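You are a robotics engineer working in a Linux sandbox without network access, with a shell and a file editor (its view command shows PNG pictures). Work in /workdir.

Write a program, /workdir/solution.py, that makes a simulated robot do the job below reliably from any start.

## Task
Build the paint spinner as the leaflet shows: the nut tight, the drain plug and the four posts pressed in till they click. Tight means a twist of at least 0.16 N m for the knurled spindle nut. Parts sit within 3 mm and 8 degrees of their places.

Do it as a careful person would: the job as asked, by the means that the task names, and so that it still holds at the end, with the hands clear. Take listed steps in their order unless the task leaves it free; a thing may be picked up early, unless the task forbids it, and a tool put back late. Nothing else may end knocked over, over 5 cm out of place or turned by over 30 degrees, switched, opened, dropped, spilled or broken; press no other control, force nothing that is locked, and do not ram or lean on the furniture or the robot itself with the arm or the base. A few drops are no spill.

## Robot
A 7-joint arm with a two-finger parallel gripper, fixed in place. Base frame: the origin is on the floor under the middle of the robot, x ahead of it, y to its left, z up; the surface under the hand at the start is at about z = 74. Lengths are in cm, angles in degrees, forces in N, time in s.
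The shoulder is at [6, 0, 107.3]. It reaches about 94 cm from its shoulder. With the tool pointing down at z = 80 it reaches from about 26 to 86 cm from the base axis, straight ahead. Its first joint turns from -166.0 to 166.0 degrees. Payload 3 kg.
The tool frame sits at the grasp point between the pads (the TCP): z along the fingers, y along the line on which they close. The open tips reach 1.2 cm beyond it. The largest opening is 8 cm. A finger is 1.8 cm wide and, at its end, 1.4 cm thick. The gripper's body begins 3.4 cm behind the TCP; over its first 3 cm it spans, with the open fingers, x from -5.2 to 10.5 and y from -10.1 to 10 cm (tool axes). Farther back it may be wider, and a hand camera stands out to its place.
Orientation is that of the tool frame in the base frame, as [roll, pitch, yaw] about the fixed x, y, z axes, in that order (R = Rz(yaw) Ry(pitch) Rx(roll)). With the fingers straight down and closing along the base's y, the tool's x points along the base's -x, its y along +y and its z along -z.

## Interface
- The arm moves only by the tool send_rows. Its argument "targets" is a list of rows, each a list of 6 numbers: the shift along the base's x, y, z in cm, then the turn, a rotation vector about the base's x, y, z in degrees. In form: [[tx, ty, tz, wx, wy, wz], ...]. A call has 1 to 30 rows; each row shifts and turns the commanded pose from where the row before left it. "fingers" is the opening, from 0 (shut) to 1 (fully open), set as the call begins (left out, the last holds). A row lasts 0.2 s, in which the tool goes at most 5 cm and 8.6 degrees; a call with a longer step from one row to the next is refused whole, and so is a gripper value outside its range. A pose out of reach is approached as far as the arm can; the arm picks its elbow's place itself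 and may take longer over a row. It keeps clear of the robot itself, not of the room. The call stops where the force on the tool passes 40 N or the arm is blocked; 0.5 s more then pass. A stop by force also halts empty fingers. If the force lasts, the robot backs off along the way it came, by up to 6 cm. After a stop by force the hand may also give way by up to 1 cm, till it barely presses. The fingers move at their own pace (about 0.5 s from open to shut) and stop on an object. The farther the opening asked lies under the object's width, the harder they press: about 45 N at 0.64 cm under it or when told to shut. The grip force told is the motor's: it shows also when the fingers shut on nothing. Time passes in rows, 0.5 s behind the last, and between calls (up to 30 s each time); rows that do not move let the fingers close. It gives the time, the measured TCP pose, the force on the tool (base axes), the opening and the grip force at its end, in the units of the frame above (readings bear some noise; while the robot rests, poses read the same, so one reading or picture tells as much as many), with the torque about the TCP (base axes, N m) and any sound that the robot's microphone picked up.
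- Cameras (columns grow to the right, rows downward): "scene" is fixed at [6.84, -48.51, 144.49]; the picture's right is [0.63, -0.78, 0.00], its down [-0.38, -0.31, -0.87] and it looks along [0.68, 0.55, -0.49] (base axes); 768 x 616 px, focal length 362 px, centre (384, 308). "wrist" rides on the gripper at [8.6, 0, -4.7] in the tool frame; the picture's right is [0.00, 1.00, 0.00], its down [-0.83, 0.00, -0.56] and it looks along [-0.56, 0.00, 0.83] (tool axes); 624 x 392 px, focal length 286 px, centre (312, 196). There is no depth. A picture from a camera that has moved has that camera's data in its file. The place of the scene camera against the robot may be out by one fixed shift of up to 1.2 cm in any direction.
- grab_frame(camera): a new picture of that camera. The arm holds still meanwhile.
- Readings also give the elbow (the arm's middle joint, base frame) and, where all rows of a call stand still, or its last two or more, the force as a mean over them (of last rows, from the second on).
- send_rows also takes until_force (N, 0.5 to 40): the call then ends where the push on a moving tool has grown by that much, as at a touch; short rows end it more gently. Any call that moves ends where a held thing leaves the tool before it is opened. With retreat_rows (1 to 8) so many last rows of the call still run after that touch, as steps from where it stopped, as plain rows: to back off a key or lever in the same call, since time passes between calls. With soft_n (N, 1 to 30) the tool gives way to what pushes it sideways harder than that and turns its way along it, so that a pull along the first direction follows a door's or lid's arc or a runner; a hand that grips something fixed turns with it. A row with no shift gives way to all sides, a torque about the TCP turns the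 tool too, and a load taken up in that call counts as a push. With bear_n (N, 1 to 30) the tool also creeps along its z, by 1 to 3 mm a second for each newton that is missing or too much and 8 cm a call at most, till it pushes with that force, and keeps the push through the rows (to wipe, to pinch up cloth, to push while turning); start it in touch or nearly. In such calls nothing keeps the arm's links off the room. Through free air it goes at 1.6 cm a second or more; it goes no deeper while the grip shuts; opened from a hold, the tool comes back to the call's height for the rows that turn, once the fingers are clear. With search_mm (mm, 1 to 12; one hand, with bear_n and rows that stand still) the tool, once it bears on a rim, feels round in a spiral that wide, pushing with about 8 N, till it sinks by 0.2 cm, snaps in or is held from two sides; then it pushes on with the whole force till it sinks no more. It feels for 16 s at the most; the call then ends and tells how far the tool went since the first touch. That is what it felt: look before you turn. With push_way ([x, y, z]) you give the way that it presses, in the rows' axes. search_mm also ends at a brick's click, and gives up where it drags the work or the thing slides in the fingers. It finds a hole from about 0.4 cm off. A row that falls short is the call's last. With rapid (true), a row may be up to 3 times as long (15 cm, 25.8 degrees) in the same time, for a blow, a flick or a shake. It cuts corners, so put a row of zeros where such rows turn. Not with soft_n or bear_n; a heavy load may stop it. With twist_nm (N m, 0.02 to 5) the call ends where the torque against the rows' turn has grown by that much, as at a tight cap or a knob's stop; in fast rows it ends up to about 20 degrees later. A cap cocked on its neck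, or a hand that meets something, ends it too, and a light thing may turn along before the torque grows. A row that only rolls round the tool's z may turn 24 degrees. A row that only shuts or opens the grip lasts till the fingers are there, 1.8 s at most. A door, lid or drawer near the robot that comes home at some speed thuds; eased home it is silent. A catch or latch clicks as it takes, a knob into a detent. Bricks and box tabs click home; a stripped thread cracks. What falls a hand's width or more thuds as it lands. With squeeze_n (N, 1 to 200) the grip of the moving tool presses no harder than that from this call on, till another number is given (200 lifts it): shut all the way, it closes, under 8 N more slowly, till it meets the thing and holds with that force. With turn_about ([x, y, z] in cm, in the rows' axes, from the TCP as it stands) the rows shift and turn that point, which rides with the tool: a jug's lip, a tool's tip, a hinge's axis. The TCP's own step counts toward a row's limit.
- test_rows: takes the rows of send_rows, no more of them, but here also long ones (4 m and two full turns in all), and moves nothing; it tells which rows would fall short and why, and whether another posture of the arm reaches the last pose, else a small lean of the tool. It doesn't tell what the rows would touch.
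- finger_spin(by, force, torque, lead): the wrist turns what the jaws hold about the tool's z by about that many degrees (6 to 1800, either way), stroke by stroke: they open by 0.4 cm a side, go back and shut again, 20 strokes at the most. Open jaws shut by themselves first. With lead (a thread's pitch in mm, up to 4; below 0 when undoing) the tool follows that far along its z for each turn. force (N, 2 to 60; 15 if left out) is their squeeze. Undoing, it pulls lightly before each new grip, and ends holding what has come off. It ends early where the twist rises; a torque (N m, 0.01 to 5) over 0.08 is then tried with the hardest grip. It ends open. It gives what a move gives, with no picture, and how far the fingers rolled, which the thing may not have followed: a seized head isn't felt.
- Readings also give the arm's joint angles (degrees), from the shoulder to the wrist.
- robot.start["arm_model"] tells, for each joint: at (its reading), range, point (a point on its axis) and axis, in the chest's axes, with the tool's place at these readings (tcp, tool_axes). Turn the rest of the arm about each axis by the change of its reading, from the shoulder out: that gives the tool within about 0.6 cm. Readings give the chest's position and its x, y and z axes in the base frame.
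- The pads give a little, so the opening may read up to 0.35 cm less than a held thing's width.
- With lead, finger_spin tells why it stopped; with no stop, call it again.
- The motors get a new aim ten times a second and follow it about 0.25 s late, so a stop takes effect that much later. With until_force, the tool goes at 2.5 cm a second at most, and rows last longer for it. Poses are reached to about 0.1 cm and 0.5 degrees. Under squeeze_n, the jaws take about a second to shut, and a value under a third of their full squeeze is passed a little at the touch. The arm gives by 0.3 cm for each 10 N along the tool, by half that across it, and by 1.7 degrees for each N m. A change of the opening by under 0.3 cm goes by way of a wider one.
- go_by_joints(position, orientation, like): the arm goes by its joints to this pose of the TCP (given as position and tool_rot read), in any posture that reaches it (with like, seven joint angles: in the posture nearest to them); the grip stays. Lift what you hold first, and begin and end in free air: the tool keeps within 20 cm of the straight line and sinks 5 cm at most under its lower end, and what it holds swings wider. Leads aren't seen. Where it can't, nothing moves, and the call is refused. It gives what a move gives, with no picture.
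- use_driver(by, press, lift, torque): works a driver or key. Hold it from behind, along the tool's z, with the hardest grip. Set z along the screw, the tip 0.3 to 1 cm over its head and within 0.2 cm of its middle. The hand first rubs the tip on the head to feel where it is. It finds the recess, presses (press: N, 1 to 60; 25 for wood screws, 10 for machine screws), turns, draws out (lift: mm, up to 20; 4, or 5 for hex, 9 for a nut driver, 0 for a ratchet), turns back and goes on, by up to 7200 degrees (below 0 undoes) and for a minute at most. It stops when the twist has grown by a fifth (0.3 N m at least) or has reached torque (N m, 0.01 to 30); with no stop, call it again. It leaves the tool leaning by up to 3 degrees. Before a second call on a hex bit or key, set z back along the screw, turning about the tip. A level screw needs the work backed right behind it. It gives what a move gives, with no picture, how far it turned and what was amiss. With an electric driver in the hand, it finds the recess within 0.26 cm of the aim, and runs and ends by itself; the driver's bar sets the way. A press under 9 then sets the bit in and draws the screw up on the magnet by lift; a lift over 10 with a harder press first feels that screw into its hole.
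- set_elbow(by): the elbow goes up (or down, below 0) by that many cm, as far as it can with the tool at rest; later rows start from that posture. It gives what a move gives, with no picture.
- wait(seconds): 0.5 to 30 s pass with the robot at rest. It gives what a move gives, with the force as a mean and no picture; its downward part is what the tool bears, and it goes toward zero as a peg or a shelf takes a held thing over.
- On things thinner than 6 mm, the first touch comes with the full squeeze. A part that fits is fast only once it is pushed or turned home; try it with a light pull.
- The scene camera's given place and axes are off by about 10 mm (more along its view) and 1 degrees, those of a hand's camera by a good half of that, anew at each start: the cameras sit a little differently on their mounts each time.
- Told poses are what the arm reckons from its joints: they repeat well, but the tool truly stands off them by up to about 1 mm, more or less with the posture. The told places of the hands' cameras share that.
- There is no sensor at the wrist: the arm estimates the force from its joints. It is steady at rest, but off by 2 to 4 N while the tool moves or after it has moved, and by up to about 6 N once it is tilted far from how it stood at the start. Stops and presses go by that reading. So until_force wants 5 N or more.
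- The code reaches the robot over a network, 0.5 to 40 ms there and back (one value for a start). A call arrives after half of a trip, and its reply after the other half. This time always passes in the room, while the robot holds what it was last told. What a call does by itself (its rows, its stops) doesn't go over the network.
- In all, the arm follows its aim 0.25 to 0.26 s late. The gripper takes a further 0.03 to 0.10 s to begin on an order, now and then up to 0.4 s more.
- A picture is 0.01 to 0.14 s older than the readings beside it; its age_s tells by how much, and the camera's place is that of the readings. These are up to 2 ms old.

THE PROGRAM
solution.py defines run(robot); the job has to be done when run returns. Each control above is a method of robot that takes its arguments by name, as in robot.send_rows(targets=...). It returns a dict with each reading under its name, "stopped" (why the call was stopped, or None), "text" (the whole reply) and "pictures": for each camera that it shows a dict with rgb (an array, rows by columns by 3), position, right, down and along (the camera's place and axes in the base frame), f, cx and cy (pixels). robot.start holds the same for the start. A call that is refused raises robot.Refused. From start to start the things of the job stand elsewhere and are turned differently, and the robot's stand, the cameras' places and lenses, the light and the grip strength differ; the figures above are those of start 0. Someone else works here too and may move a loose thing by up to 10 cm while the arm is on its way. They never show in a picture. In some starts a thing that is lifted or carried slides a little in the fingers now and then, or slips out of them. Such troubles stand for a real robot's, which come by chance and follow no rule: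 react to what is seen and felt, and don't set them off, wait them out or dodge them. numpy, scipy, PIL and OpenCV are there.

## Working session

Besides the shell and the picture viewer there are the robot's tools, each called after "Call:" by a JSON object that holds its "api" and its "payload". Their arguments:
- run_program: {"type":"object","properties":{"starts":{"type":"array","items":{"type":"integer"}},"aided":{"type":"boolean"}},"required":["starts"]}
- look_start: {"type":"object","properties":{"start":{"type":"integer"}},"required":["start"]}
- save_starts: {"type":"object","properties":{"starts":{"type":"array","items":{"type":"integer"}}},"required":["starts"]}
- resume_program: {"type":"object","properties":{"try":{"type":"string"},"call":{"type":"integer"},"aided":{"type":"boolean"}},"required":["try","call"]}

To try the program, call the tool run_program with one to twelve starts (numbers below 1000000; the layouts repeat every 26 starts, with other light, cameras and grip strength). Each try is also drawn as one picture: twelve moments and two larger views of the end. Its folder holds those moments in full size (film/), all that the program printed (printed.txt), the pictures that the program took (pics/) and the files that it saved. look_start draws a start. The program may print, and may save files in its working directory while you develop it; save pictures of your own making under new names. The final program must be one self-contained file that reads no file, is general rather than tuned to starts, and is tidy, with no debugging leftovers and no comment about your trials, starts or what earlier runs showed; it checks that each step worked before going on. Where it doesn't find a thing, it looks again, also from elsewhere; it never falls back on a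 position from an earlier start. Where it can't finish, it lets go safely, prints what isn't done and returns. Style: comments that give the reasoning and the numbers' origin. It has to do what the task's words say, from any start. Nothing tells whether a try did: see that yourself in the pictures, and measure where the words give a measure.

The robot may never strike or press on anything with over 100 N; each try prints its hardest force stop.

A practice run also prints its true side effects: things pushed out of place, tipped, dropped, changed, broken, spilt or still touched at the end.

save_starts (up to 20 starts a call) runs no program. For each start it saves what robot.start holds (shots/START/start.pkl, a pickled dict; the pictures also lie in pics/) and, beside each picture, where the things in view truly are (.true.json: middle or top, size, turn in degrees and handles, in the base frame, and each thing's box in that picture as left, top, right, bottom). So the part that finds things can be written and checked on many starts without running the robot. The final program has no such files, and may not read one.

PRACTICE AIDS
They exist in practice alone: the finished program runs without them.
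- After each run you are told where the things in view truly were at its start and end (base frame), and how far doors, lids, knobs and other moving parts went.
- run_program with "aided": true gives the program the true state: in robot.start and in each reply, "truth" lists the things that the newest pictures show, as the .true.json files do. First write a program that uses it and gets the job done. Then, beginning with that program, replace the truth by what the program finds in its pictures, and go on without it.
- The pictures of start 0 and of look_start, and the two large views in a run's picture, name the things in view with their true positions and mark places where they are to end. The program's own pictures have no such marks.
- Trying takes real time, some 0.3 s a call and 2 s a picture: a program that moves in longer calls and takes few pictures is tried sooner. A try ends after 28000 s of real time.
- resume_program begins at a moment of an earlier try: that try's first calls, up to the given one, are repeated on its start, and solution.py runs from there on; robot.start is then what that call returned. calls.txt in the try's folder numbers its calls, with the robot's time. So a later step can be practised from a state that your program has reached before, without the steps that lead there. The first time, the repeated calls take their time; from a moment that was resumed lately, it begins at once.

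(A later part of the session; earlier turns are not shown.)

```bash
cd /workdir && wc -l src/*.py && ls tmp runs | head -120
```

```text
  126 src/a_head.py
  169 src/b_shape.py
   83 src/c_parts.py
  268 src/d_fit.py
  136 src/e_find.py
  196 src/f_motion.py
  210 src/g_plan.py
  235 src/h_bench.py
  498 src/i_job.py
 1921 total
runs:
003_start2
004_start2
005_start17
006_start17
007_start17
008_start17
009_start17
010_start17
011_start17
012_start23
013_start13
013_start16
013_start24
014_start24
015_start24
016_start0
016_start1
016_start10
016_start11
016_start13
016_start16
016_start18
016_start2
016_start3
016_start4
016_start5
016_start7
017_start0
018_start17
019_start13
019_start17
019_start2
020_start0
020_start1
020_start3
020_start4
020_start5
020_start6
020_start7
020_start8
021_start3
022_start0
022_start1
022_start10
022_start11
022_start12
022_start5
022_start6
022_start9
023_start28
023_start29
023_start30
023_start33
023_start34
023_start39
023_start40
023_start41
023_start42
024_start40
025_start40
026_start40
027_start40
028_start40
029_start39
030_start30
031_start33

tmp:
a.png
an.py
b.png
c.png
cal0.pkl
cal0.py
clean.py
col.pkl
col.py
collect_main.py
data.py
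debug.py
det.py
det.sh
det_0.pkl
det_1.pkl
det_10.pkl
det_11.pkl
det_13.pkl
det_16.pkl
det_18.pkl
det_2.pkl
det_3.pkl
det_4.pkl
det_5.pkl
det_7.pkl
dev.py
dims.py
e1.py
e2.py
e3.py
e4.py
e5.py
e6.py
e7.py
e8.py
ed.py
geo.py
last.sh
lens2.pkl
lens2b.pkl
lg.sh
lib0.py
lib1.py
maps.py
mask_0.png
mask_1.png
mask_10.png
mask_11.png
mask_13.png
mask_16.png
```

```bash
cd /workdir && cat src/a_head.py src/b_shape.py src/c_parts.py
```

```text
"""Builds the paint spinner of the leaflet with a 7-joint arm and its hand camera.

Order (the leaflet's): bowl, drain plug, sleeve, bearing, shield, hub, red arm, yellow arm
across it, washer, nut, and each post into the arm of its own colour.

Things are found by colour, then measured by laying the edges of their known shapes on the
edges in the pictures. The same fit tells how a part sits in the fingers and whether it has
come to sit at its place. Lengths are in cm, angles in degrees, forces in N.
"""
import collections
import contextlib
import copy
import functools
import itertools
import operator

import cv2
import numpy as np
from scipy import ndimage
from scipy.spatial import cKDTree
from scipy.spatial.transform import Rotation
from scipy.stats import qmc

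X, Y, Z = np.eye(3)
LEVEL = X + Y  # as a factor, it takes the height out of a vector
first = operator.itemgetter(0)


# ---------------------------------------------------------------- geometry

def turn(vector):
    """The matrix of a rotation vector."""
    return cv2.Rodrigues(np.radians(np.asarray(vector, float)))[0]


def turn_of(matrix):
    return Rotation.from_matrix(matrix).as_rotvec(degrees=True)


def length(v):
    return np.linalg.norm(v, axis=-1)


def unit(v):
    v = np.asarray(v, float)
    return v / np.maximum(length(v), 1e-9)[..., None]


def heading(v):
    return np.degrees(np.arctan2(v[1], v[0]))


def toward(angle):
    return turn(Z * angle)[:, 0]


def wrap(angle, period=360):
    return (angle + period / 2) % period - period / 2


def angle_between(a, b):
    return np.degrees(np.arctan2(length(np.cross(a, b)), np.dot(a, b)))


def swing(a, b):
    """The smallest rotation that takes direction a to direction b."""
    axis = np.cross(a, b)
    if length(axis) < 1e-9:
        axis = np.cross(a, X if abs(a[0]) < 0.9 else Y)
    return turn(unit(axis) * angle_between(a, b))


class Pose:
    """A frame: its origin p, and its axes as the columns of R."""

    def __init__(self, p=(0, 0, 0), R=np.eye(3)):
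        self.p, self.R = np.array(p, float), np.array(R, float)

    def __matmul__(self, other):
        return Pose(self.out(other.p), self.R @ other.R)

    def out(self, points):
        return np.asarray(points) @ self.R.T + self.p

    def into(self, points):
        return (np.asarray(points) - self.p) @ self.R

    def inverse(self):
        return Pose(-self.p @ self.R, self.R.T)

    def shifted(self, by):
        return Pose(self.p + by, self.R)

    def at_height(self, z):
        return Pose([*self.p[:2], z], self.R)

    @property
    def axis(self):
        return self.R[:, 2]

    @property
    def tilt(self):
        return angle_between(self.axis, Z)

    @property
    def yaw(self):
        return heading(self.R[:, 0])


def ring(radius, count):
    angles = np.linspace(0, 2 * np.pi, count, endpoint=False)
    return np.c_[np.cos(angles), np.sin(angles), np.zeros(count)] * radius


def lattice(*axes):
    return np.stack(np.meshgrid(*axes, indexing="ij"), -1)


def without(things, *left_out):
    return [thing for thing in things if thing not in left_out]


def upright(p, yaw=0.0):
    return Pose(p, turn(Z * yaw))


# ---------------------------------------------------------------- shapes

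# The colours that pixels are sorted into, as bits; BARE is the table's.
BARE, WOOD, GREY, BLACK, SLATE, BLUE, GREEN, RED, YELLOW, KNOWN = (1 << k for k in range(10))


class Shape:
    """A solid made of drums and blocks less its bores, with the edges that a picture shows.

    Its frame has z along the axis and the origin in the middle of the underside. It is looked for
    by its colour, and may show the other colours too.
    """

    def __init__(self, colour, others=0):
        self.colour, self.colours, self.spacing = colour, colour | others, 0.15
        self.solids, self.bores, self.walls = [], [], []
        self.points, self.tangents = np.zeros((0, 3)), np.zeros((0, 3))
        self.weights = np.zeros(0)

    def edge(self, points, tangents, weight):
        if weight:
            self.points = np.vstack([self.points, points])
            self.tangents = np.vstack([self.tangents, np.broadcast_to(tangents, points.shape)])
            self.weights = np.r_[self.weights, np.full(len(points), float(weight))]
        return self

    def circle(self, r, z, weight=1, at=(0, 0)):
        radial = ring(1, int(np.clip(2 * np.pi * r / self.spacing, 20, 120)))
        return self.edge(radial * r + [*at, z], np.cross(Z, radial), weight)

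    def line(self, a, b, weight=1):
        a, b = np.array(a, float), np.array(b, float)
        n = int(np.clip(length(b - a) / self.spacing, 4, 50))
        return self.edge(a + np.outer((np.arange(n) + 1) / (n + 1), b - a), unit(b - a), weight)

    def rectangle(self, half, z, weight=1):
        corners = [(half[0] * i, half[1] * j, z) for i, j in ((1, 1), (-1, 1), (-1, -1), (1, -1))]
        for k in range(4):
            self.line(corners[k - 1], corners[k], weight)
        return self

    def drum(self, r, z0, z1, low=0.5, top=1, wall=1, bevel=0.0):
        """A cylinder; low, top and wall say how much its rims and its outline count."""
        self.solids.append((r, z0, z1, (0, 0)))
        if wall:
            n = int(np.clip((z1 - z0) / self.spacing, 3, 30))
            self.walls.append((r, np.linspace(z0, z1, n + 2)[1:-1], wall))
        return self.circle(r - bevel, z0 + bevel, low).circle(r - bevel, z1 - bevel, top)

    def block(self, half, z0, z1, low=0.5, top=1, wall=1):
        self.solids.append((half, z0, z1, (0, 0)))
        for i, j in ((1, 1), (-1, 1), (-1, -1), (1, -1)):
            self.line((half[0] * i, half[1] * j, z0), (half[0] * i, half[1] * j, z1), wall)
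        return self.rectangle(half, z0, low).rectangle(half, z1, top)

    def bore(self, size, z0, z1, at=(0, 0), top=1, low=0.2):
        """A round or square hole through the solids given so far."""
        self.bores.append(((size, z0 - 0.01, z1 + 0.01, at), len(self.solids)))
        if np.isscalar(size):
            return self.circle(size, z1, top, at).circle(size, z0, low, at)
        return self.rectangle(size, z1, top).rectangle(size, z0, low)

    @staticmethod
    def prism_gap(prism, points):
        size, z0, z1, at = prism
        x, y, z = points[..., 0] - at[0], points[..., 1] - at[1], points[..., 2]
        if np.isscalar(size):
            side = np.sqrt(x * x + y * y) - size
        else:
            side = np.maximum(abs(x) - size[0], abs(y) - size[1])
        return side, np.maximum(z0 - z, z - z1)

    def gap(self, points):
        """About how far the points are from the solid; below 0 inside it."""
        best = np.full(points.shape[:-1], np.inf)
        for k, solid in enumerate(self.solids):
            gap = np.maximum(*self.prism_gap(solid, points))
            for bore, count in self.bores:
                if k < count:
                    gap = np.maximum(gap, -self.prism_gap(bore, points)[0])
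            best = np.minimum(best, gap)
        return best

    def height(self):
        return max(solid[2] for solid in self.solids)

    def radius(self):
        return max(np.linalg.norm(solid[0]) for solid in self.solids)

    def ball(self):
        return np.hypot(self.radius, self.height / 2)

    def flip(self):
        """Turns it upside down where it is."""
        return Pose(Z * self.height, turn(X * 180))

    def corners(self):
        """For each solid, the points that span it."""
        rims = [ring(size, 24) if np.isscalar(size) else lattice((-1, 1), (-1, 1), [0]).reshape(4, 3) * [*size, 0]
                for size, *_ in self.solids]
        return [np.vstack([rim + Z * z0, rim + Z * z1]) for rim, (_, z0, z1, _) in zip(rims, self.solids)]

    def layer(self, inner, outer):
        """Up to 100 points, spread evenly, whose gap lies between the two."""
        reach = abs(np.vstack(self.corners)).max(0) + max(outer, 0)
        points = qmc.scale(qmc.Halton(3, scramble=False).random(4000), [*-reach[:2], -max(outer, 0)], reach)
        gap = self.gap(points)
        return points[(gap > inner) & (gap < outer)][:100]

    def body(self):
        return self.layer(-np.inf, -0.07)

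    def halo(self):
        return self.layer(0.2 + self.ball / 20, 0.6 + self.ball / 10)

    def skin(self):
        """Points on the solids' upper and lower faces, closer together than a finger is thick."""
        step, faces = max(0.9, self.ball / 10), []
        for corners in self.corners:
            for rim in np.split(corners, 2):
                half = rim.max(0)
                spans = [np.linspace(-h, h, int(2 * h / step) + 2) for h in half[:2]]
                faces.append(lattice(*spans, half[2:]).reshape(-1, 3))
        points = np.vstack([*faces, *self.corners, self.points[::2]])
        return points[self.gap(points) < 0.02]

    def hides(self, points, eye):
        """Which points the solid hides from the eye (all in the shape's frame)."""
        way = unit(eye - points)
        offset = Z * self.height / 2 - points
        along = np.sum(offset * way, -1)
        chord = np.sqrt(np.maximum(self.ball ** 2 - np.sum(offset ** 2, -1) + along ** 2, 0))
        enter, leave = np.maximum(along - chord, 0), np.minimum(along + chord, length(eye - points))
        hidden = leave > enter
        if hidden.any():
            share = np.linspace(0, 1, int(np.clip(self.ball * 12, 24, 90))) ** 1.5
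            steps = enter[hidden, None] + (leave - enter)[hidden, None] * share
            probes = points[hidden, None] + way[hidden, None] * steps[..., None]
            hidden[hidden] = self.gap(probes.astype(np.float32)).min(1) < -0.07
        return hidden

    def outline(self, eye):
        """The edge points that the eye sees, with their tangents and weights."""
        points, tangents, weights = [self.points], [self.tangents], [self.weights]
        for r, heights, weight in self.walls:
            if length(eye[:2]) > r * 1.2:
                spread = np.degrees(np.arccos(r / length(eye[:2])))
                for side in (-spread, spread):
                    points.append(toward(heading(eye) + side) * r + np.outer(heights, Z))
                    tangents.append(np.tile(Z, (len(heights), 1)))
                    weights.append(np.full(len(heights), float(wall_share(eye) * weight)))
        points, tangents, weights = np.vstack(points), np.vstack(tangents), np.hstack(weights)
        seen = ~self.hides(points, eye)
        return points[seen], tangents[seen], weights[seen]


def wall_share(eye):
    """A wall seen almost end on covers few pixels, and counts for less."""
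    return min(1.0, 1.5 * length(eye[:2]) / length(eye))


# The parts' sizes were measured in close pictures.
TABLE = 74.0
ARM_HOLE = 8.0      # from an arm's middle to each post's hole
ARM_END = 9.5
ARM_MARKS = (-6, -4.5, -3, 3, 4.5, 6)  # the scale on an arm's upper face; posts click from that side only
DRAIN_HOLE = 9.4    # from the bowl's middle to its drain
BOWL_WALL = 11.85   # from the bowl's middle to that of its wall
BOWL_FLOOR = 0.45
HUB_FLANGE = 1.6
BORE = 0.52
PEGS = {"plug": 0.5, "red post": 0.7, "yellow post": 0.7}
REVERSIBLE = ("sleeve", "bearing", "washer", "nut")  # alike on both faces


def pin(colour, r, height, peg_r, peg):
    return Shape(colour).drum(r, peg, height, 1, bevel=0.04).drum(peg_r, 0, peg, 0.2, 0, 1.5)


def spinner_arm(colour):
    shape = Shape(colour).block((ARM_END, 1.4), 0, 0.8).bore((0.95, 0.95), 0, 0.8, low=1)
    for x in (-ARM_HOLE, ARM_HOLE):
        shape.bore(0.35, 0, 0.8, (x, 0))
    return shape


SHAPES = {
    "foot": Shape(SLATE, GREY).drum(7.95, 0.2, 1.88, 0.3, 1, 0).drum(1.5, 0, 6.0, 0, 0)
                              .drum(0.5, 6.0, 13.4, 0, 0).drum(0.4, 13.4, 14.9, 0, 0.5, bevel=0.05),
    # The two edges of the bowl's rim are easily mistaken for each other, so its tube counts most.
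    "bowl": Shape(GREY).drum(12, 0.4, 5.03, top=0.4).bore(11.67, 0, 5.03, top=0.4, low=0)
                       .drum(11.8, 0, BOWL_FLOOR, 0, 0, 0).drum(2.0, BOWL_FLOOR, 4.03, 0, 0.3)
                       .bore(1.56, 0, 4.03, top=3, low=0),
    "drain": Shape(BLACK).drum(1.0, 0, BOWL_FLOOR, 0, 1, 0).circle(0.6, BOWL_FLOOR, 0.3),
    "plug": pin(GREEN, 0.8, 2.7, 0.53, PEGS["plug"]),
    "sleeve": Shape(BLACK).drum(1.09, 0, 1.5).bore(BORE, 0, 1.5),
    "bearing": Shape(RED, GREY).drum(1.5, 0, 1, 0.3, 0.5).bore(BORE, 0, 1)
                               .circle(1.23, 1).circle(0.8, 1).circle(1.23, 0).circle(0.8, 0),
    "shield": Shape(BLUE).drum(2.7, 0, 0.8).drum(1.8, 0.8, 1.3, 0, 0.5, 0).bore(BORE, 0, 1.3),
    "hub": Shape(GREY, BLACK).drum(1.9, 0, HUB_FLANGE, 0.3).block((0.9, 0.9), HUB_FLANGE, 3.13)
                             .bore(BORE, 0, 3.13),
    "red arm": spinner_arm(RED),
    "yellow arm": spinner_arm(YELLOW),
    "washer": Shape(GREY).drum(1.4, 0, 0.2, 0, 1, 0).bore(0.54, 0, 0.2, low=0),
    "nut": Shape(YELLOW).drum(1.41, 0, 1.4, bevel=0.04).bore(0.4, 0, 1.4),
    "red post": pin(RED, 0.735, 4.1, 0.3, PEGS["red post"]),
    "yellow post": pin(YELLOW, 0.745, 3.3, 0.3, PEGS["yellow post"]),
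    "rack": Shape(WOOD).block((12.9, 1.4), 0, 1.45, low=0.3),
    "rest": Shape(WOOD).block((5, 0.5), 0, 1.4, low=0.3),
    "block": Shape(WOOD).block((2.0, 0.5), 0, 1.2, low=0.3),
    "leaflet": Shape(GREY, KNOWN - 1).block((14.85, 21), 0, 0.3, low=0, wall=0),
}
# The rack is part of one wooden stand; these are its other pieces, in the rack's frame.
STAND = [("rest", upright((-5.5, -9.3, 0), 90)), ("rest", upright((5.5, -9.3, 0), 90)),
         ("block", upright((-1.05, -26.0, 0)))]


class Thing:
    """Something of a known kind at a known pose."""

    def __init__(self, kind, pose=Pose()):
        self.kind, self.shape, self.pose = kind, SHAPES[kind], pose

    @property
    def centre(self):
        return self.pose.out(Z * self.shape.height / 2)

    @property
    def lowest(self):
        return self.pose.out(np.vstack(self.shape.corners))[:, 2].min()

    @property
    def is_level(self):
        return abs(wrap(self.pose.tilt, 180)) < 10

    def put(self, centre, R):
        self.pose = Pose(centre - R[:, 2] * self.shape.height / 2, R)
        return self


def is_flat_washer(part):
    return part.kind == "washer" and part.is_level
```

```bash
cd /workdir && cat src/d_fit.py src/e_find.py
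```

```text
# ---------------------------------------------------------------- pictures

# The hand camera's told place in the tool frame; its axes are right, down and along.
MOUNT = Pose((8.58, 0, -4.71), np.array([(0, 1, 0), (-0.827, 0, -0.5622), (-0.5622, 0, 0.827)]).T)
FAINT_EDGE, CLEAR_EDGE = 0.025, 0.10  # contrast of the pictures' grain, and of a plain edge


def tints(rgb):
    """Log of red over green, green over blue, and brightness: the light only adds to each."""
    red, green, blue = np.moveaxis(rgb + 2, -1, 0)
    return np.log(red / green), np.log(green / blue), np.log((red + green + blue) / 3)


class Lens:
    """How the camera sits off its told place, and how the table looks through it."""

    def __init__(self):
        self.values, self.offset, self.table_tint = np.zeros(6), Pose(), None

    def set(self, values):
        self.values, self.offset = values, Pose(values[:3], turn(values[3:]))

    def balance(self, views):
        """The table is the one large brown surface; the floor and the walls are much greyer."""
        warm, yellow, light = tints(np.array([view.smooth[::4, ::4] for view in views]))
        brown = (abs(warm - yellow) < 0.12) & (light > np.log(60))
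        brown &= warm > np.percentile(warm[brown], 85) - 0.07
        self.table_tint = [np.median(tint[brown]) for tint in (warm, yellow, light)]


class View:
    """A picture and where it was taken from."""

    def __init__(self, picture, lens, opening):
        axes = np.array([picture[key] for key in ("right", "down", "along")], float).T
        self.told = Pose(picture["position"], Rotation.from_matrix(axes).as_matrix())
        self.f, self.centre = picture["f"], np.array([picture["cx"], picture["cy"]]) - 0.5
        self.smooth = cv2.GaussianBlur(np.asarray(picture["rgb"], np.float32), (0, 0), 0.7)
        self.size = np.array(self.smooth.shape[1::-1])
        self.lens, self.opening = lens, opening
        self.mask_fingers()

    @property
    def camera(self):
        return self.told @ self.lens.offset

    def pixels(self, points):
        q = self.camera.into(points)
        return self.centre + self.f * q[..., :2] / np.maximum(q[..., 2:], 0.01)

    def mask(self, bodies):
        """The pixels covered by convex bodies, each given by its corners."""
        mask = np.zeros(self.smooth.shape[:2], np.uint8)
        for corners in bodies:
            corners = corners[self.camera.into(corners)[:, 2] > 1]
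            if len(corners):
                hull = cv2.convexHull(np.round(self.pixels(corners)).astype(np.int32))
                cv2.fillConvexPoly(mask, hull, 1)
                cv2.polylines(mask, [hull], True, 1, 4)
        return mask > 0

    def mask_fingers(self):
        tool = self.told @ MOUNT.inverse()
        finger = np.array([(x, self.opening / 2 + y, z) for x in (-1, 1)
                           for y, z in ((0, 1.15), (1.5, 1.15), (0, -3), (2.6, -3))])
        self.fingers = self.mask([tool.out(finger * [1, side, 1]) for side in (-1, 1)])

    def shows(self, points):
        """Which points lie in the picture and not behind a finger, and their rows and columns."""
        pixels = self.pixels(points)
        seen = np.all((pixels > 4) & (pixels < self.size - 5), -1)
        column, row = np.moveaxis((pixels * seen[..., None] + 0.5).astype(int), -1, 0)
        return seen & ~self.fingers[row, column], (row, column)

    def sees(self, points, screens):
        """Which points it shows with none of the screening things before them."""
        seen, eye = self.shows(points)[0], self.camera.p
        middle = points.mean(0) if len(points) else eye
        way, spread = unit(middle - eye), length(points - middle).max(initial=0)
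        for screen in screens:
            if seen.any() and length(np.cross(screen.centre - eye, way)) < screen.shape.ball + spread:
                seen[seen] = ~screen.shape.hides(screen.pose.into(points[seen]), screen.pose.into(eye))
        return seen

    def colours(self):
        """Each pixel's colour. The limits lie between the materials' measured tints, less the table's."""
        warm, yellow, light = (a - b for a, b in zip(tints(self.smooth), self.lens.table_tint))
        brown, plain = warm + yellow, abs(warm - yellow) < 0.22
        rules = {
            RED: (warm - yellow > 0.22) & (light > -1.5),
            YELLOW: (yellow > 0.45) & (warm > -0.3) & (light > -1.5),
            GREEN: (warm < -0.6) & (yellow > -0.1),
            BLUE: brown < -1.08,
            SLATE: (brown < -0.6) & plain,
            BLACK: (brown < -0.12) & (light < -0.5) | (light < -1.5),
            GREY: (brown < -0.22) & plain,
            WOOD: (yellow - warm > 0.07) & (brown > -0.1),
            BARE: plain,
        }
        return np.select(list(rules.values()), list(rules)).astype(np.uint16)

    def unexplained(self, things):
        """The colours, with those pixels marked KNOWN that the given things account for."""
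        colours = self.colours.copy()
        for thing in things:
            covered = self.mask([thing.pose.out(corners) for corners in thing.shape.corners])
            colours[covered & (colours & thing.shape.colours > 0)] = KNOWN
        return colours

    def slopes(self):
        """The products xx, xy and yy of the colours' slopes, in the measure of contrast."""
        x, y = (cv2.Sobel(self.smooth, -1, *order, scale=1.5 / 8) for order in ((1, 0), (0, 1)))
        level = cv2.blur(self.smooth.mean(2), (7, 7)) + 25
        return np.dstack([np.sum(a * b, 2) / level ** 2 for a, b in ((x, x), (x, y), (y, y))])

    def contrast(self, pixels, normals, offsets):
        """How sharply the colour changes across the normals, as a share of the brightness."""
        ahead, behind = (
            cv2.remap(self.smooth, np.float32(pixels[:, None] + normals[:, None] * (offsets + step)[:, None]),
                      None, cv2.INTER_LINEAR, borderMode=cv2.BORDER_REPLICATE) for step in (0.75, -0.75))
        return length(ahead - behind) / ((ahead + behind).mean((1, 2))[:, None] / 2 + 25)

    def outline(self, thing, screens):
        """The thing's visible edge points (own frame), their pixels, normals and weights."""
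        points, tangents, weights = thing.shape.outline(thing.pose.into(self.camera.p))
        seen = self.sees(thing.pose.out(points), screens)
        points, tangents, weights = points[seen], tangents[seen], weights[seen]
        pixels = self.pixels(thing.pose.out(points))
        along = unit(self.pixels(thing.pose.out(points + 0.01 * tangents)) - pixels)
        return points, pixels, along[:, ::-1] * [1, -1], weights

    def match(self, thing, reach, screens):
        """Pairs the thing's edge points with the picture's edges within reach (pixels)."""
        points, pixels, normals, weights = self.outline(thing, screens)
        if not len(points):
            return Match(points, pixels, normals, weights, weights)
        offsets = np.arange(-reach - 0.5, reach + 0.6, 0.5)
        c = self.contrast(pixels, normals, offsets)
        left, mid, right = c[:, :-2], c[:, 1:-1], c[:, 2:]
        clear = np.clip((mid - FAINT_EDGE) / (CLEAR_EDGE - FAINT_EDGE), 0, 1) * (mid >= left) * (mid > right)
        merit = clear * (1 + mid) * np.exp(-(offsets[1:-1] / reach) ** 2)
        row, best = np.arange(len(points)), merit.argmax(1)
        left, mid, right = left[row, best], mid[row, best], right[row, best]
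        fine = np.clip(0.25 * (right - left) / np.maximum(2 * mid - left - right, 1e-6), -0.25, 0.25)
        found = pixels + normals * (offsets[best + 1] + fine)[:, None]
        return Match(points, found, normals, weights, clear[row, best])

    def match_patch(self, thing, *_):
        """Pairs the bounds of the thing's main body with those of the largest patch of its colour.

        That is rough, but right however far off the thing or the lens is thought to be.
        """
        patch = cv2.morphologyEx(np.uint8(self.colours == thing.shape.colour), cv2.MORPH_OPEN, np.ones((5, 5)))
        contours = cv2.findContours(patch, cv2.RETR_EXTERNAL, cv2.CHAIN_APPROX_SIMPLE)[0]
        border = max(contours, key=cv2.contourArea, default=np.zeros((1, 1, 2), int))[:, 0]
        corners, normals = thing.shape.corners[0], ring(1, 24)[:, :2]
        points = corners[(self.pixels(thing.pose.out(corners)) @ normals.T).argmax(0)]
        found = border[(border @ normals.T).argmax(0)]
        return Match(points, found, normals, np.ones(24), np.all((found > 2) & (found < self.size - 3), 1))


# ---------------------------------------------------------------- fitting shapes to pictures

Match = collections.namedtuple("Match", "points found normals weights clear")


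def misses(view, thing, match):
    return np.sum((view.pixels(thing.pose.out(match.points)) - match.found) * match.normals, 1)


def solve(residuals, weights, start, spread, scale):
    """Robust Gauss-Newton. The values are drawn to 0 with the given standard deviations."""
    values, free = np.array(start, float), np.flatnonzero(spread)
    prior, r = np.diag(1 / spread[free] ** 2), residuals(values)
    J = np.array([(residuals(values + 1e-3 * np.eye(len(values))[k]) - r) / 1e-3 for k in free])
    for _ in range(4):
        w = weights / (1 + (r / scale) ** 2) ** 2
        values[free] -= np.linalg.solve((J * w) @ J.T + prior, (J * w) @ r + prior @ values[free])
        r = residuals(values)
    return values


def fit(things, views, spread, reaches, screens=(), lens_spread=0, pivot=None, pair=View.match):
    """Moves the things, and the lens if it has any spread, till their edges lie on the pictures'.

    spread says how far a thing may be off along and about the axes; 0 holds it fast. Given a pivot
    (a frame), the things move as one, about that. Edges are paired anew for each of the reaches.
    """
    lens, pivots = views[0].lens, [pivot or Pose(thing.centre) for thing in things]
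    before = [frame.inverse() @ thing.pose for frame, thing in zip(pivots, things)]
    spreads = np.r_[np.full(6, lens_spread), np.tile(spread, 1 if pivot else len(things))]
    values = np.r_[lens.values, np.zeros(len(spreads) - 6)]

    def residuals(values):
        lens.set(values[:6])
        moves = itertools.cycle(values[6:].reshape(-1, 2, 3))
        for thing, frame, pose, (shift, twist) in zip(things, pivots, before, moves):
            thing.pose = frame @ Pose(shift, turn(twist)) @ pose
        return np.concatenate([misses(*sight) for sight in sights])

    for reach in reaches:
        sights = [(view, thing, pair(view, thing, reach, without(screens, thing)))
                  for view in views for thing in things]
        sights = [sight for sight in sights if sight[2].clear.any()]
        if sights:
            weights = np.concatenate([match.weights * match.clear for _, _, match in sights])
            values = solve(residuals, weights, values, spreads, 0.3 + reach / 3)


def slide(thing, views, shifts, screens):
    """Shifts the thing by that one of the shifts which lays most of its edges on the pictures'."""
    merit = np.zeros(len(shifts))
    for view in views:
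        outline = view.outline(thing, without(screens, thing))
        points, _, normals, weights = (a[::len(a) // 80 + 1] for a in outline)
        seen, at = view.shows(thing.pose.out(points) + shifts[:, None])
        products = normals[:, [0, 0, 1]] * normals[:, [0, 1, 1]] * [1, 2, 1]
        slopes = view.slopes[at]
        # An edge that runs across the expected one counts for nothing.
        across = 2 * np.einsum("spk,pk->sp", slopes, products) - slopes[..., 0] - slopes[..., 2]
        merit += (seen * np.minimum(np.sqrt(np.maximum(across, 0)), 2 * CLEAR_EDGE)) @ weights
    if merit.any():
        thing.pose = thing.pose.shifted(shifts[merit.argmax()])


def square(reach, step):
    """Level shifts up to the reach."""
    span = np.arange(-int(reach / step), int(reach / step) + 1) * step
    return lattice(span, span, [0]).reshape(-1, 3)


def edge_support(thing, views, screens):
    """The share of the thing's visible edges that the pictures have within about a pixel."""
    found = total = 0.0
    for view in views:
        match = view.match(thing, 2, without(screens, thing))
        found += np.sum(match.weights * match.clear * np.exp(-(misses(view, thing, match) / 1.3) ** 4))
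        total += match.weights.sum()
    return found / (total + 3)


def colour_support(thing, views, screens):
    """How far the thing's visible body has its colours, and how much of it is visible."""
    points, right = thing.pose.out(thing.shape.body), []
    for view in views:
        seen = points[view.sees(points, without(screens, thing))]
        right.extend(view.colours[view.shows(seen)[1]] & thing.shape.colours > 0)
    enough = 0.35 if thing.shape.colours & GREY else 0.7  # steel walls mirror the table
    return min(1, sum(right) / (len(right) + 1) / enough), len(right) / len(points)


def support(thing, views, screens):
    return edge_support(thing, views, screens) * colour_support(thing, views, screens)[0]


def scale_votes(arm, views, screens):
    """How many of the arm's scale marks show as dark lines, less those that ought to and don't."""
    votes = 0
    for view, x in itertools.product(views, ARM_MARKS):
        patch = arm.pose.out(lattice(x + np.linspace(-0.4, 0.4, 17), np.linspace(-0.6, 0.6, 13), [arm.shape.height]))
        if unit(view.camera.p - arm.centre) @ arm.pose.axis > 0.3 and view.sees(patch[8, ::6, 0], screens).all():
            profile = view.smooth[view.shows(patch)[1]].mean((1, 2, 3))
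            votes += 1 if profile.min() < (1 - 2 * FAINT_EDGE) * np.median(profile) else -1
    return votes


# ---------------------------------------------------------------- finding things

STANDING, ANYHOW = (1, 1, 0, 0, 0, 10), (1, 1, 0.5, 10, 10, 10)  # spreads for fit
FOUND = 0.5  # support: things score 0.6 to 0.95 where they are, look-alikes and shadows under 0.4
GLIMPSED = 0.35  # will do for a thing at the very place where it is expected


class Scan:
    """Several views, read together: a thing has its colour at its place in all that show it."""

    def __init__(self, views, known):
        self.views, self.known = views, list(known)
        self.colours = {view: view.unexplained(known) for view in views}

    def share(self, colours, points):
        """How far the views agree that the points have one of the colours; near views count more."""
        votes, voters = np.zeros((2, *points.shape[:-1]))
        for view in self.views:
            seen, at = view.shows(points)
            colour, weight = self.colours[view][at], seen / np.sum((points - view.camera.p) ** 2, -1)
            votes += weight * (colour & colours > 0)
            voters += weight * np.where(colour == KNOWN, 0.25, 1)
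        return votes / (voters + 1e-4)

    def nearest(self, point):
        """The scan of just those few views that show the point best."""
        near, showing = copy.copy(self), [view for view in self.views if view.shows(point)[0]]
        near.views = sorted(showing, key=lambda view: length(view.camera.p - point))[:5]
        return near

    def spots(self, kind, area, allowed):
        """The likeliest places of the kind's colour on a level lattice, the best first."""
        shape, cell = SHAPES[kind], length(area[1, 0] - area[0, 0])
        share = np.zeros(allowed.shape, np.float32)
        share[allowed] = self.share(shape.colour, area[allowed] + Z * np.clip(shape.height, 0.5, 1.2))
        blur = min(shape.radius * 0.6, 4) / cell
        share = ndimage.gaussian_filter(share, blur) - 0.7 * ndimage.gaussian_filter(share, 3 * blur)
        peaks = (share == ndimage.maximum_filter(share, int(3 * blur) | 1)) & (share > 0.03)
        return area[peaks][np.argsort(-share[peaks])]

    def guesses(self, kind, spot, turns):
        """For each turn, the thing where its body best covers its colour round the spot; best first."""
        shape = SHAPES[kind]
        cell = 0.2 + shape.ball / 80
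        slack = int((0.7 + 0.4 * shape.ball) / cell)
        reach = slack + int((1.1 * shape.ball + 1.2) / cell)
        bodies = [Thing(kind).put(spot, R) for R in turns]
        for thing in bodies:
            # An arm may lie on its rests or on the table; between the two, the fit finds either.
            thing.pose.p[2] += spot[2] - thing.lowest + (0.9 if "arm" in kind and thing.pose.tilt < 1 else 0)
        cells = [np.round((thing.pose.out(np.vstack([shape.body, shape.halo])) - spot) / cell).astype(int)
                 for thing in bodies]
        span = np.arange(-reach, reach + 1)
        volume = spot + cell * lattice(span, span, np.arange(max(c[:, 2].max() for c in cells) + 1))
        share = self.share(shape.colours, volume)
        shifts = square(slack, 1)
        worth = np.r_[np.full(len(shape.body), 1 / len(shape.body)), np.full(len(shape.halo), -1 / len(shape.halo))]
        merits = []
        for thing, own in zip(bodies, cells):
            x, y, z = np.moveaxis(own + shifts[:, None] + [reach, reach, 0], -1, 0)
            merit = (share[x, y, z] * (z >= 0)) @ worth
            thing.pose = thing.pose.shifted(cell * shifts[merit.argmax()])
            merits.append(merit.max())
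        return [bodies[k] for k in np.argsort(merits)[::-1] if merits[k] > 0.15]

    def identify(self, kind, spot):
        """The thing of this kind at the spot, however it lies, with its support."""
        near, best = self.nearest(spot + Z), (0.0, None)
        for odd, turns in enumerate(lies(kind)):
            if not near.views or best[0] > 0.8 or not turns:
                break
            for thing in near.guesses(kind, spot, turns)[:8 if odd else 6 if kind == "hub" else 3]:
                best = max(best, near.judge(thing, odd), key=first)
        if kind in PEGS and best[1] and best[1].pose.tilt > 30:
            # Only the small peg tells which way round a pin lies: try it end for end.
            ends = Pose(Z * (SHAPES[kind].height + PEGS[kind]), turn(X * 180))
            best = max(best, near.judge(Thing(kind, best[1].pose @ ends), True), key=first)
        return best

    def judge(self, thing, odd):
        """Fits the thing and scores it. An odd lie has more freedom to fit, and has to earn its place."""
        spread = ANYHOW if odd or "arm" in thing.kind else STANDING
        slide(thing, self.views, square(3.5 if thing.kind == "bowl" else 0.8, 0.13), self.known)
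        reaches = (10, 8, 5, 3, 2) if spread is ANYHOW and thing.shape.ball > 4 else (3, 3, 2)
        fit([thing], self.views, spread, reaches, self.known)
        if "arm" in thing.kind:
            faces = thing, Thing(thing.kind, thing.pose @ thing.shape.flip)
            thing = max(faces, key=lambda face: scale_votes(face, self.views, self.known))
        return support(thing, self.views, self.known) - 0.06 * odd, thing

    def find(self, kind, area, allowed):
        best = FOUND, None
        for spot in self.spots(kind, area, allowed)[:5]:
            best = max(best, self.identify(kind, spot), key=first)
            if best[0] > 0.7:
                break
        return best

    def table(self, area):
        """Which points of the lattice lie on the table top, a finger's width from its edge."""
        bare = ndimage.binary_opening(self.share(BARE, area) > 0.5, iterations=8)
        patches = ndimage.label(bare)[0]
        largest = np.argwhere(patches == np.bincount(patches[bare], minlength=1).argmax())
        top = np.zeros(bare.shape, np.uint8)
        cv2.fillConvexPoly(top, cv2.convexHull(np.int32(largest[:, ::-1])), 1)
        return ndimage.binary_erosion(top, iterations=6)

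    def leaflet(self, area, table):
        """The leaflet stands where the bare table ends in the longest straight line of white."""
        area, table = area[::3, ::3], table[::3, ::3]
        white, bare = (np.float32(self.share(colour, area) * table) for colour in (GREY, BARE))
        window = lattice(*[np.arange(-23, 24) * length(area[1, 0] - area[0, 0])] * 2, [0])[:, :, 0]
        merits = []
        for yaw in range(-90, 90, 3):
            behind, along, _ = np.moveaxis(window @ turn(Z * yaw), -1, 0)
            bands = [np.float32((abs(behind - offset) < 1.5) & (abs(along) < 21)) for offset in (1.5, -1.5)]
            merits.append(np.prod([cv2.filter2D(a, -1, b / b.sum()) for a, b in zip((white, bare), bands)], 0))
        k, i, j = np.unravel_index(np.argmax(merits), np.shape(merits))
        R = turn(Z * (3 * k - 90)) @ turn(-Y * 60)  # it leans back by 30 degrees
        sheet = Thing("leaflet").put(area[i, j] + R[:, 0] * 14.85, R)
        fit([sheet], self.views, (2, 2, 0.1, 2, 2, 5), (10, 6, 3))
        return sheet


def lies(kind):
    """The turns in which a thing usually stands, and those in which it may lie or lean."""
    oblong = not np.isscalar(SHAPES[kind].solids[0][0])
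    usual = [turn(Z * yaw) for yaw in (range(0, 180, 5) if oblong else range(0, 90, 15) if kind == "hub" else [0])]
    if "arm" in kind:
        return usual, [R @ turn(X * roll) for R in usual for roll in (-35, 35, 90)]
    if oblong:
        return usual, []
    tilts = (10, 25) if kind == "bowl" else (35, 65, 90) if kind in REVERSIBLE else (35, 65, 90, 120)
    return usual, [turn(X * 180)] + [turn(Z * yaw) @ turn(Y * tilt) for yaw in range(0, 360, 30) for tilt in tilts]
```

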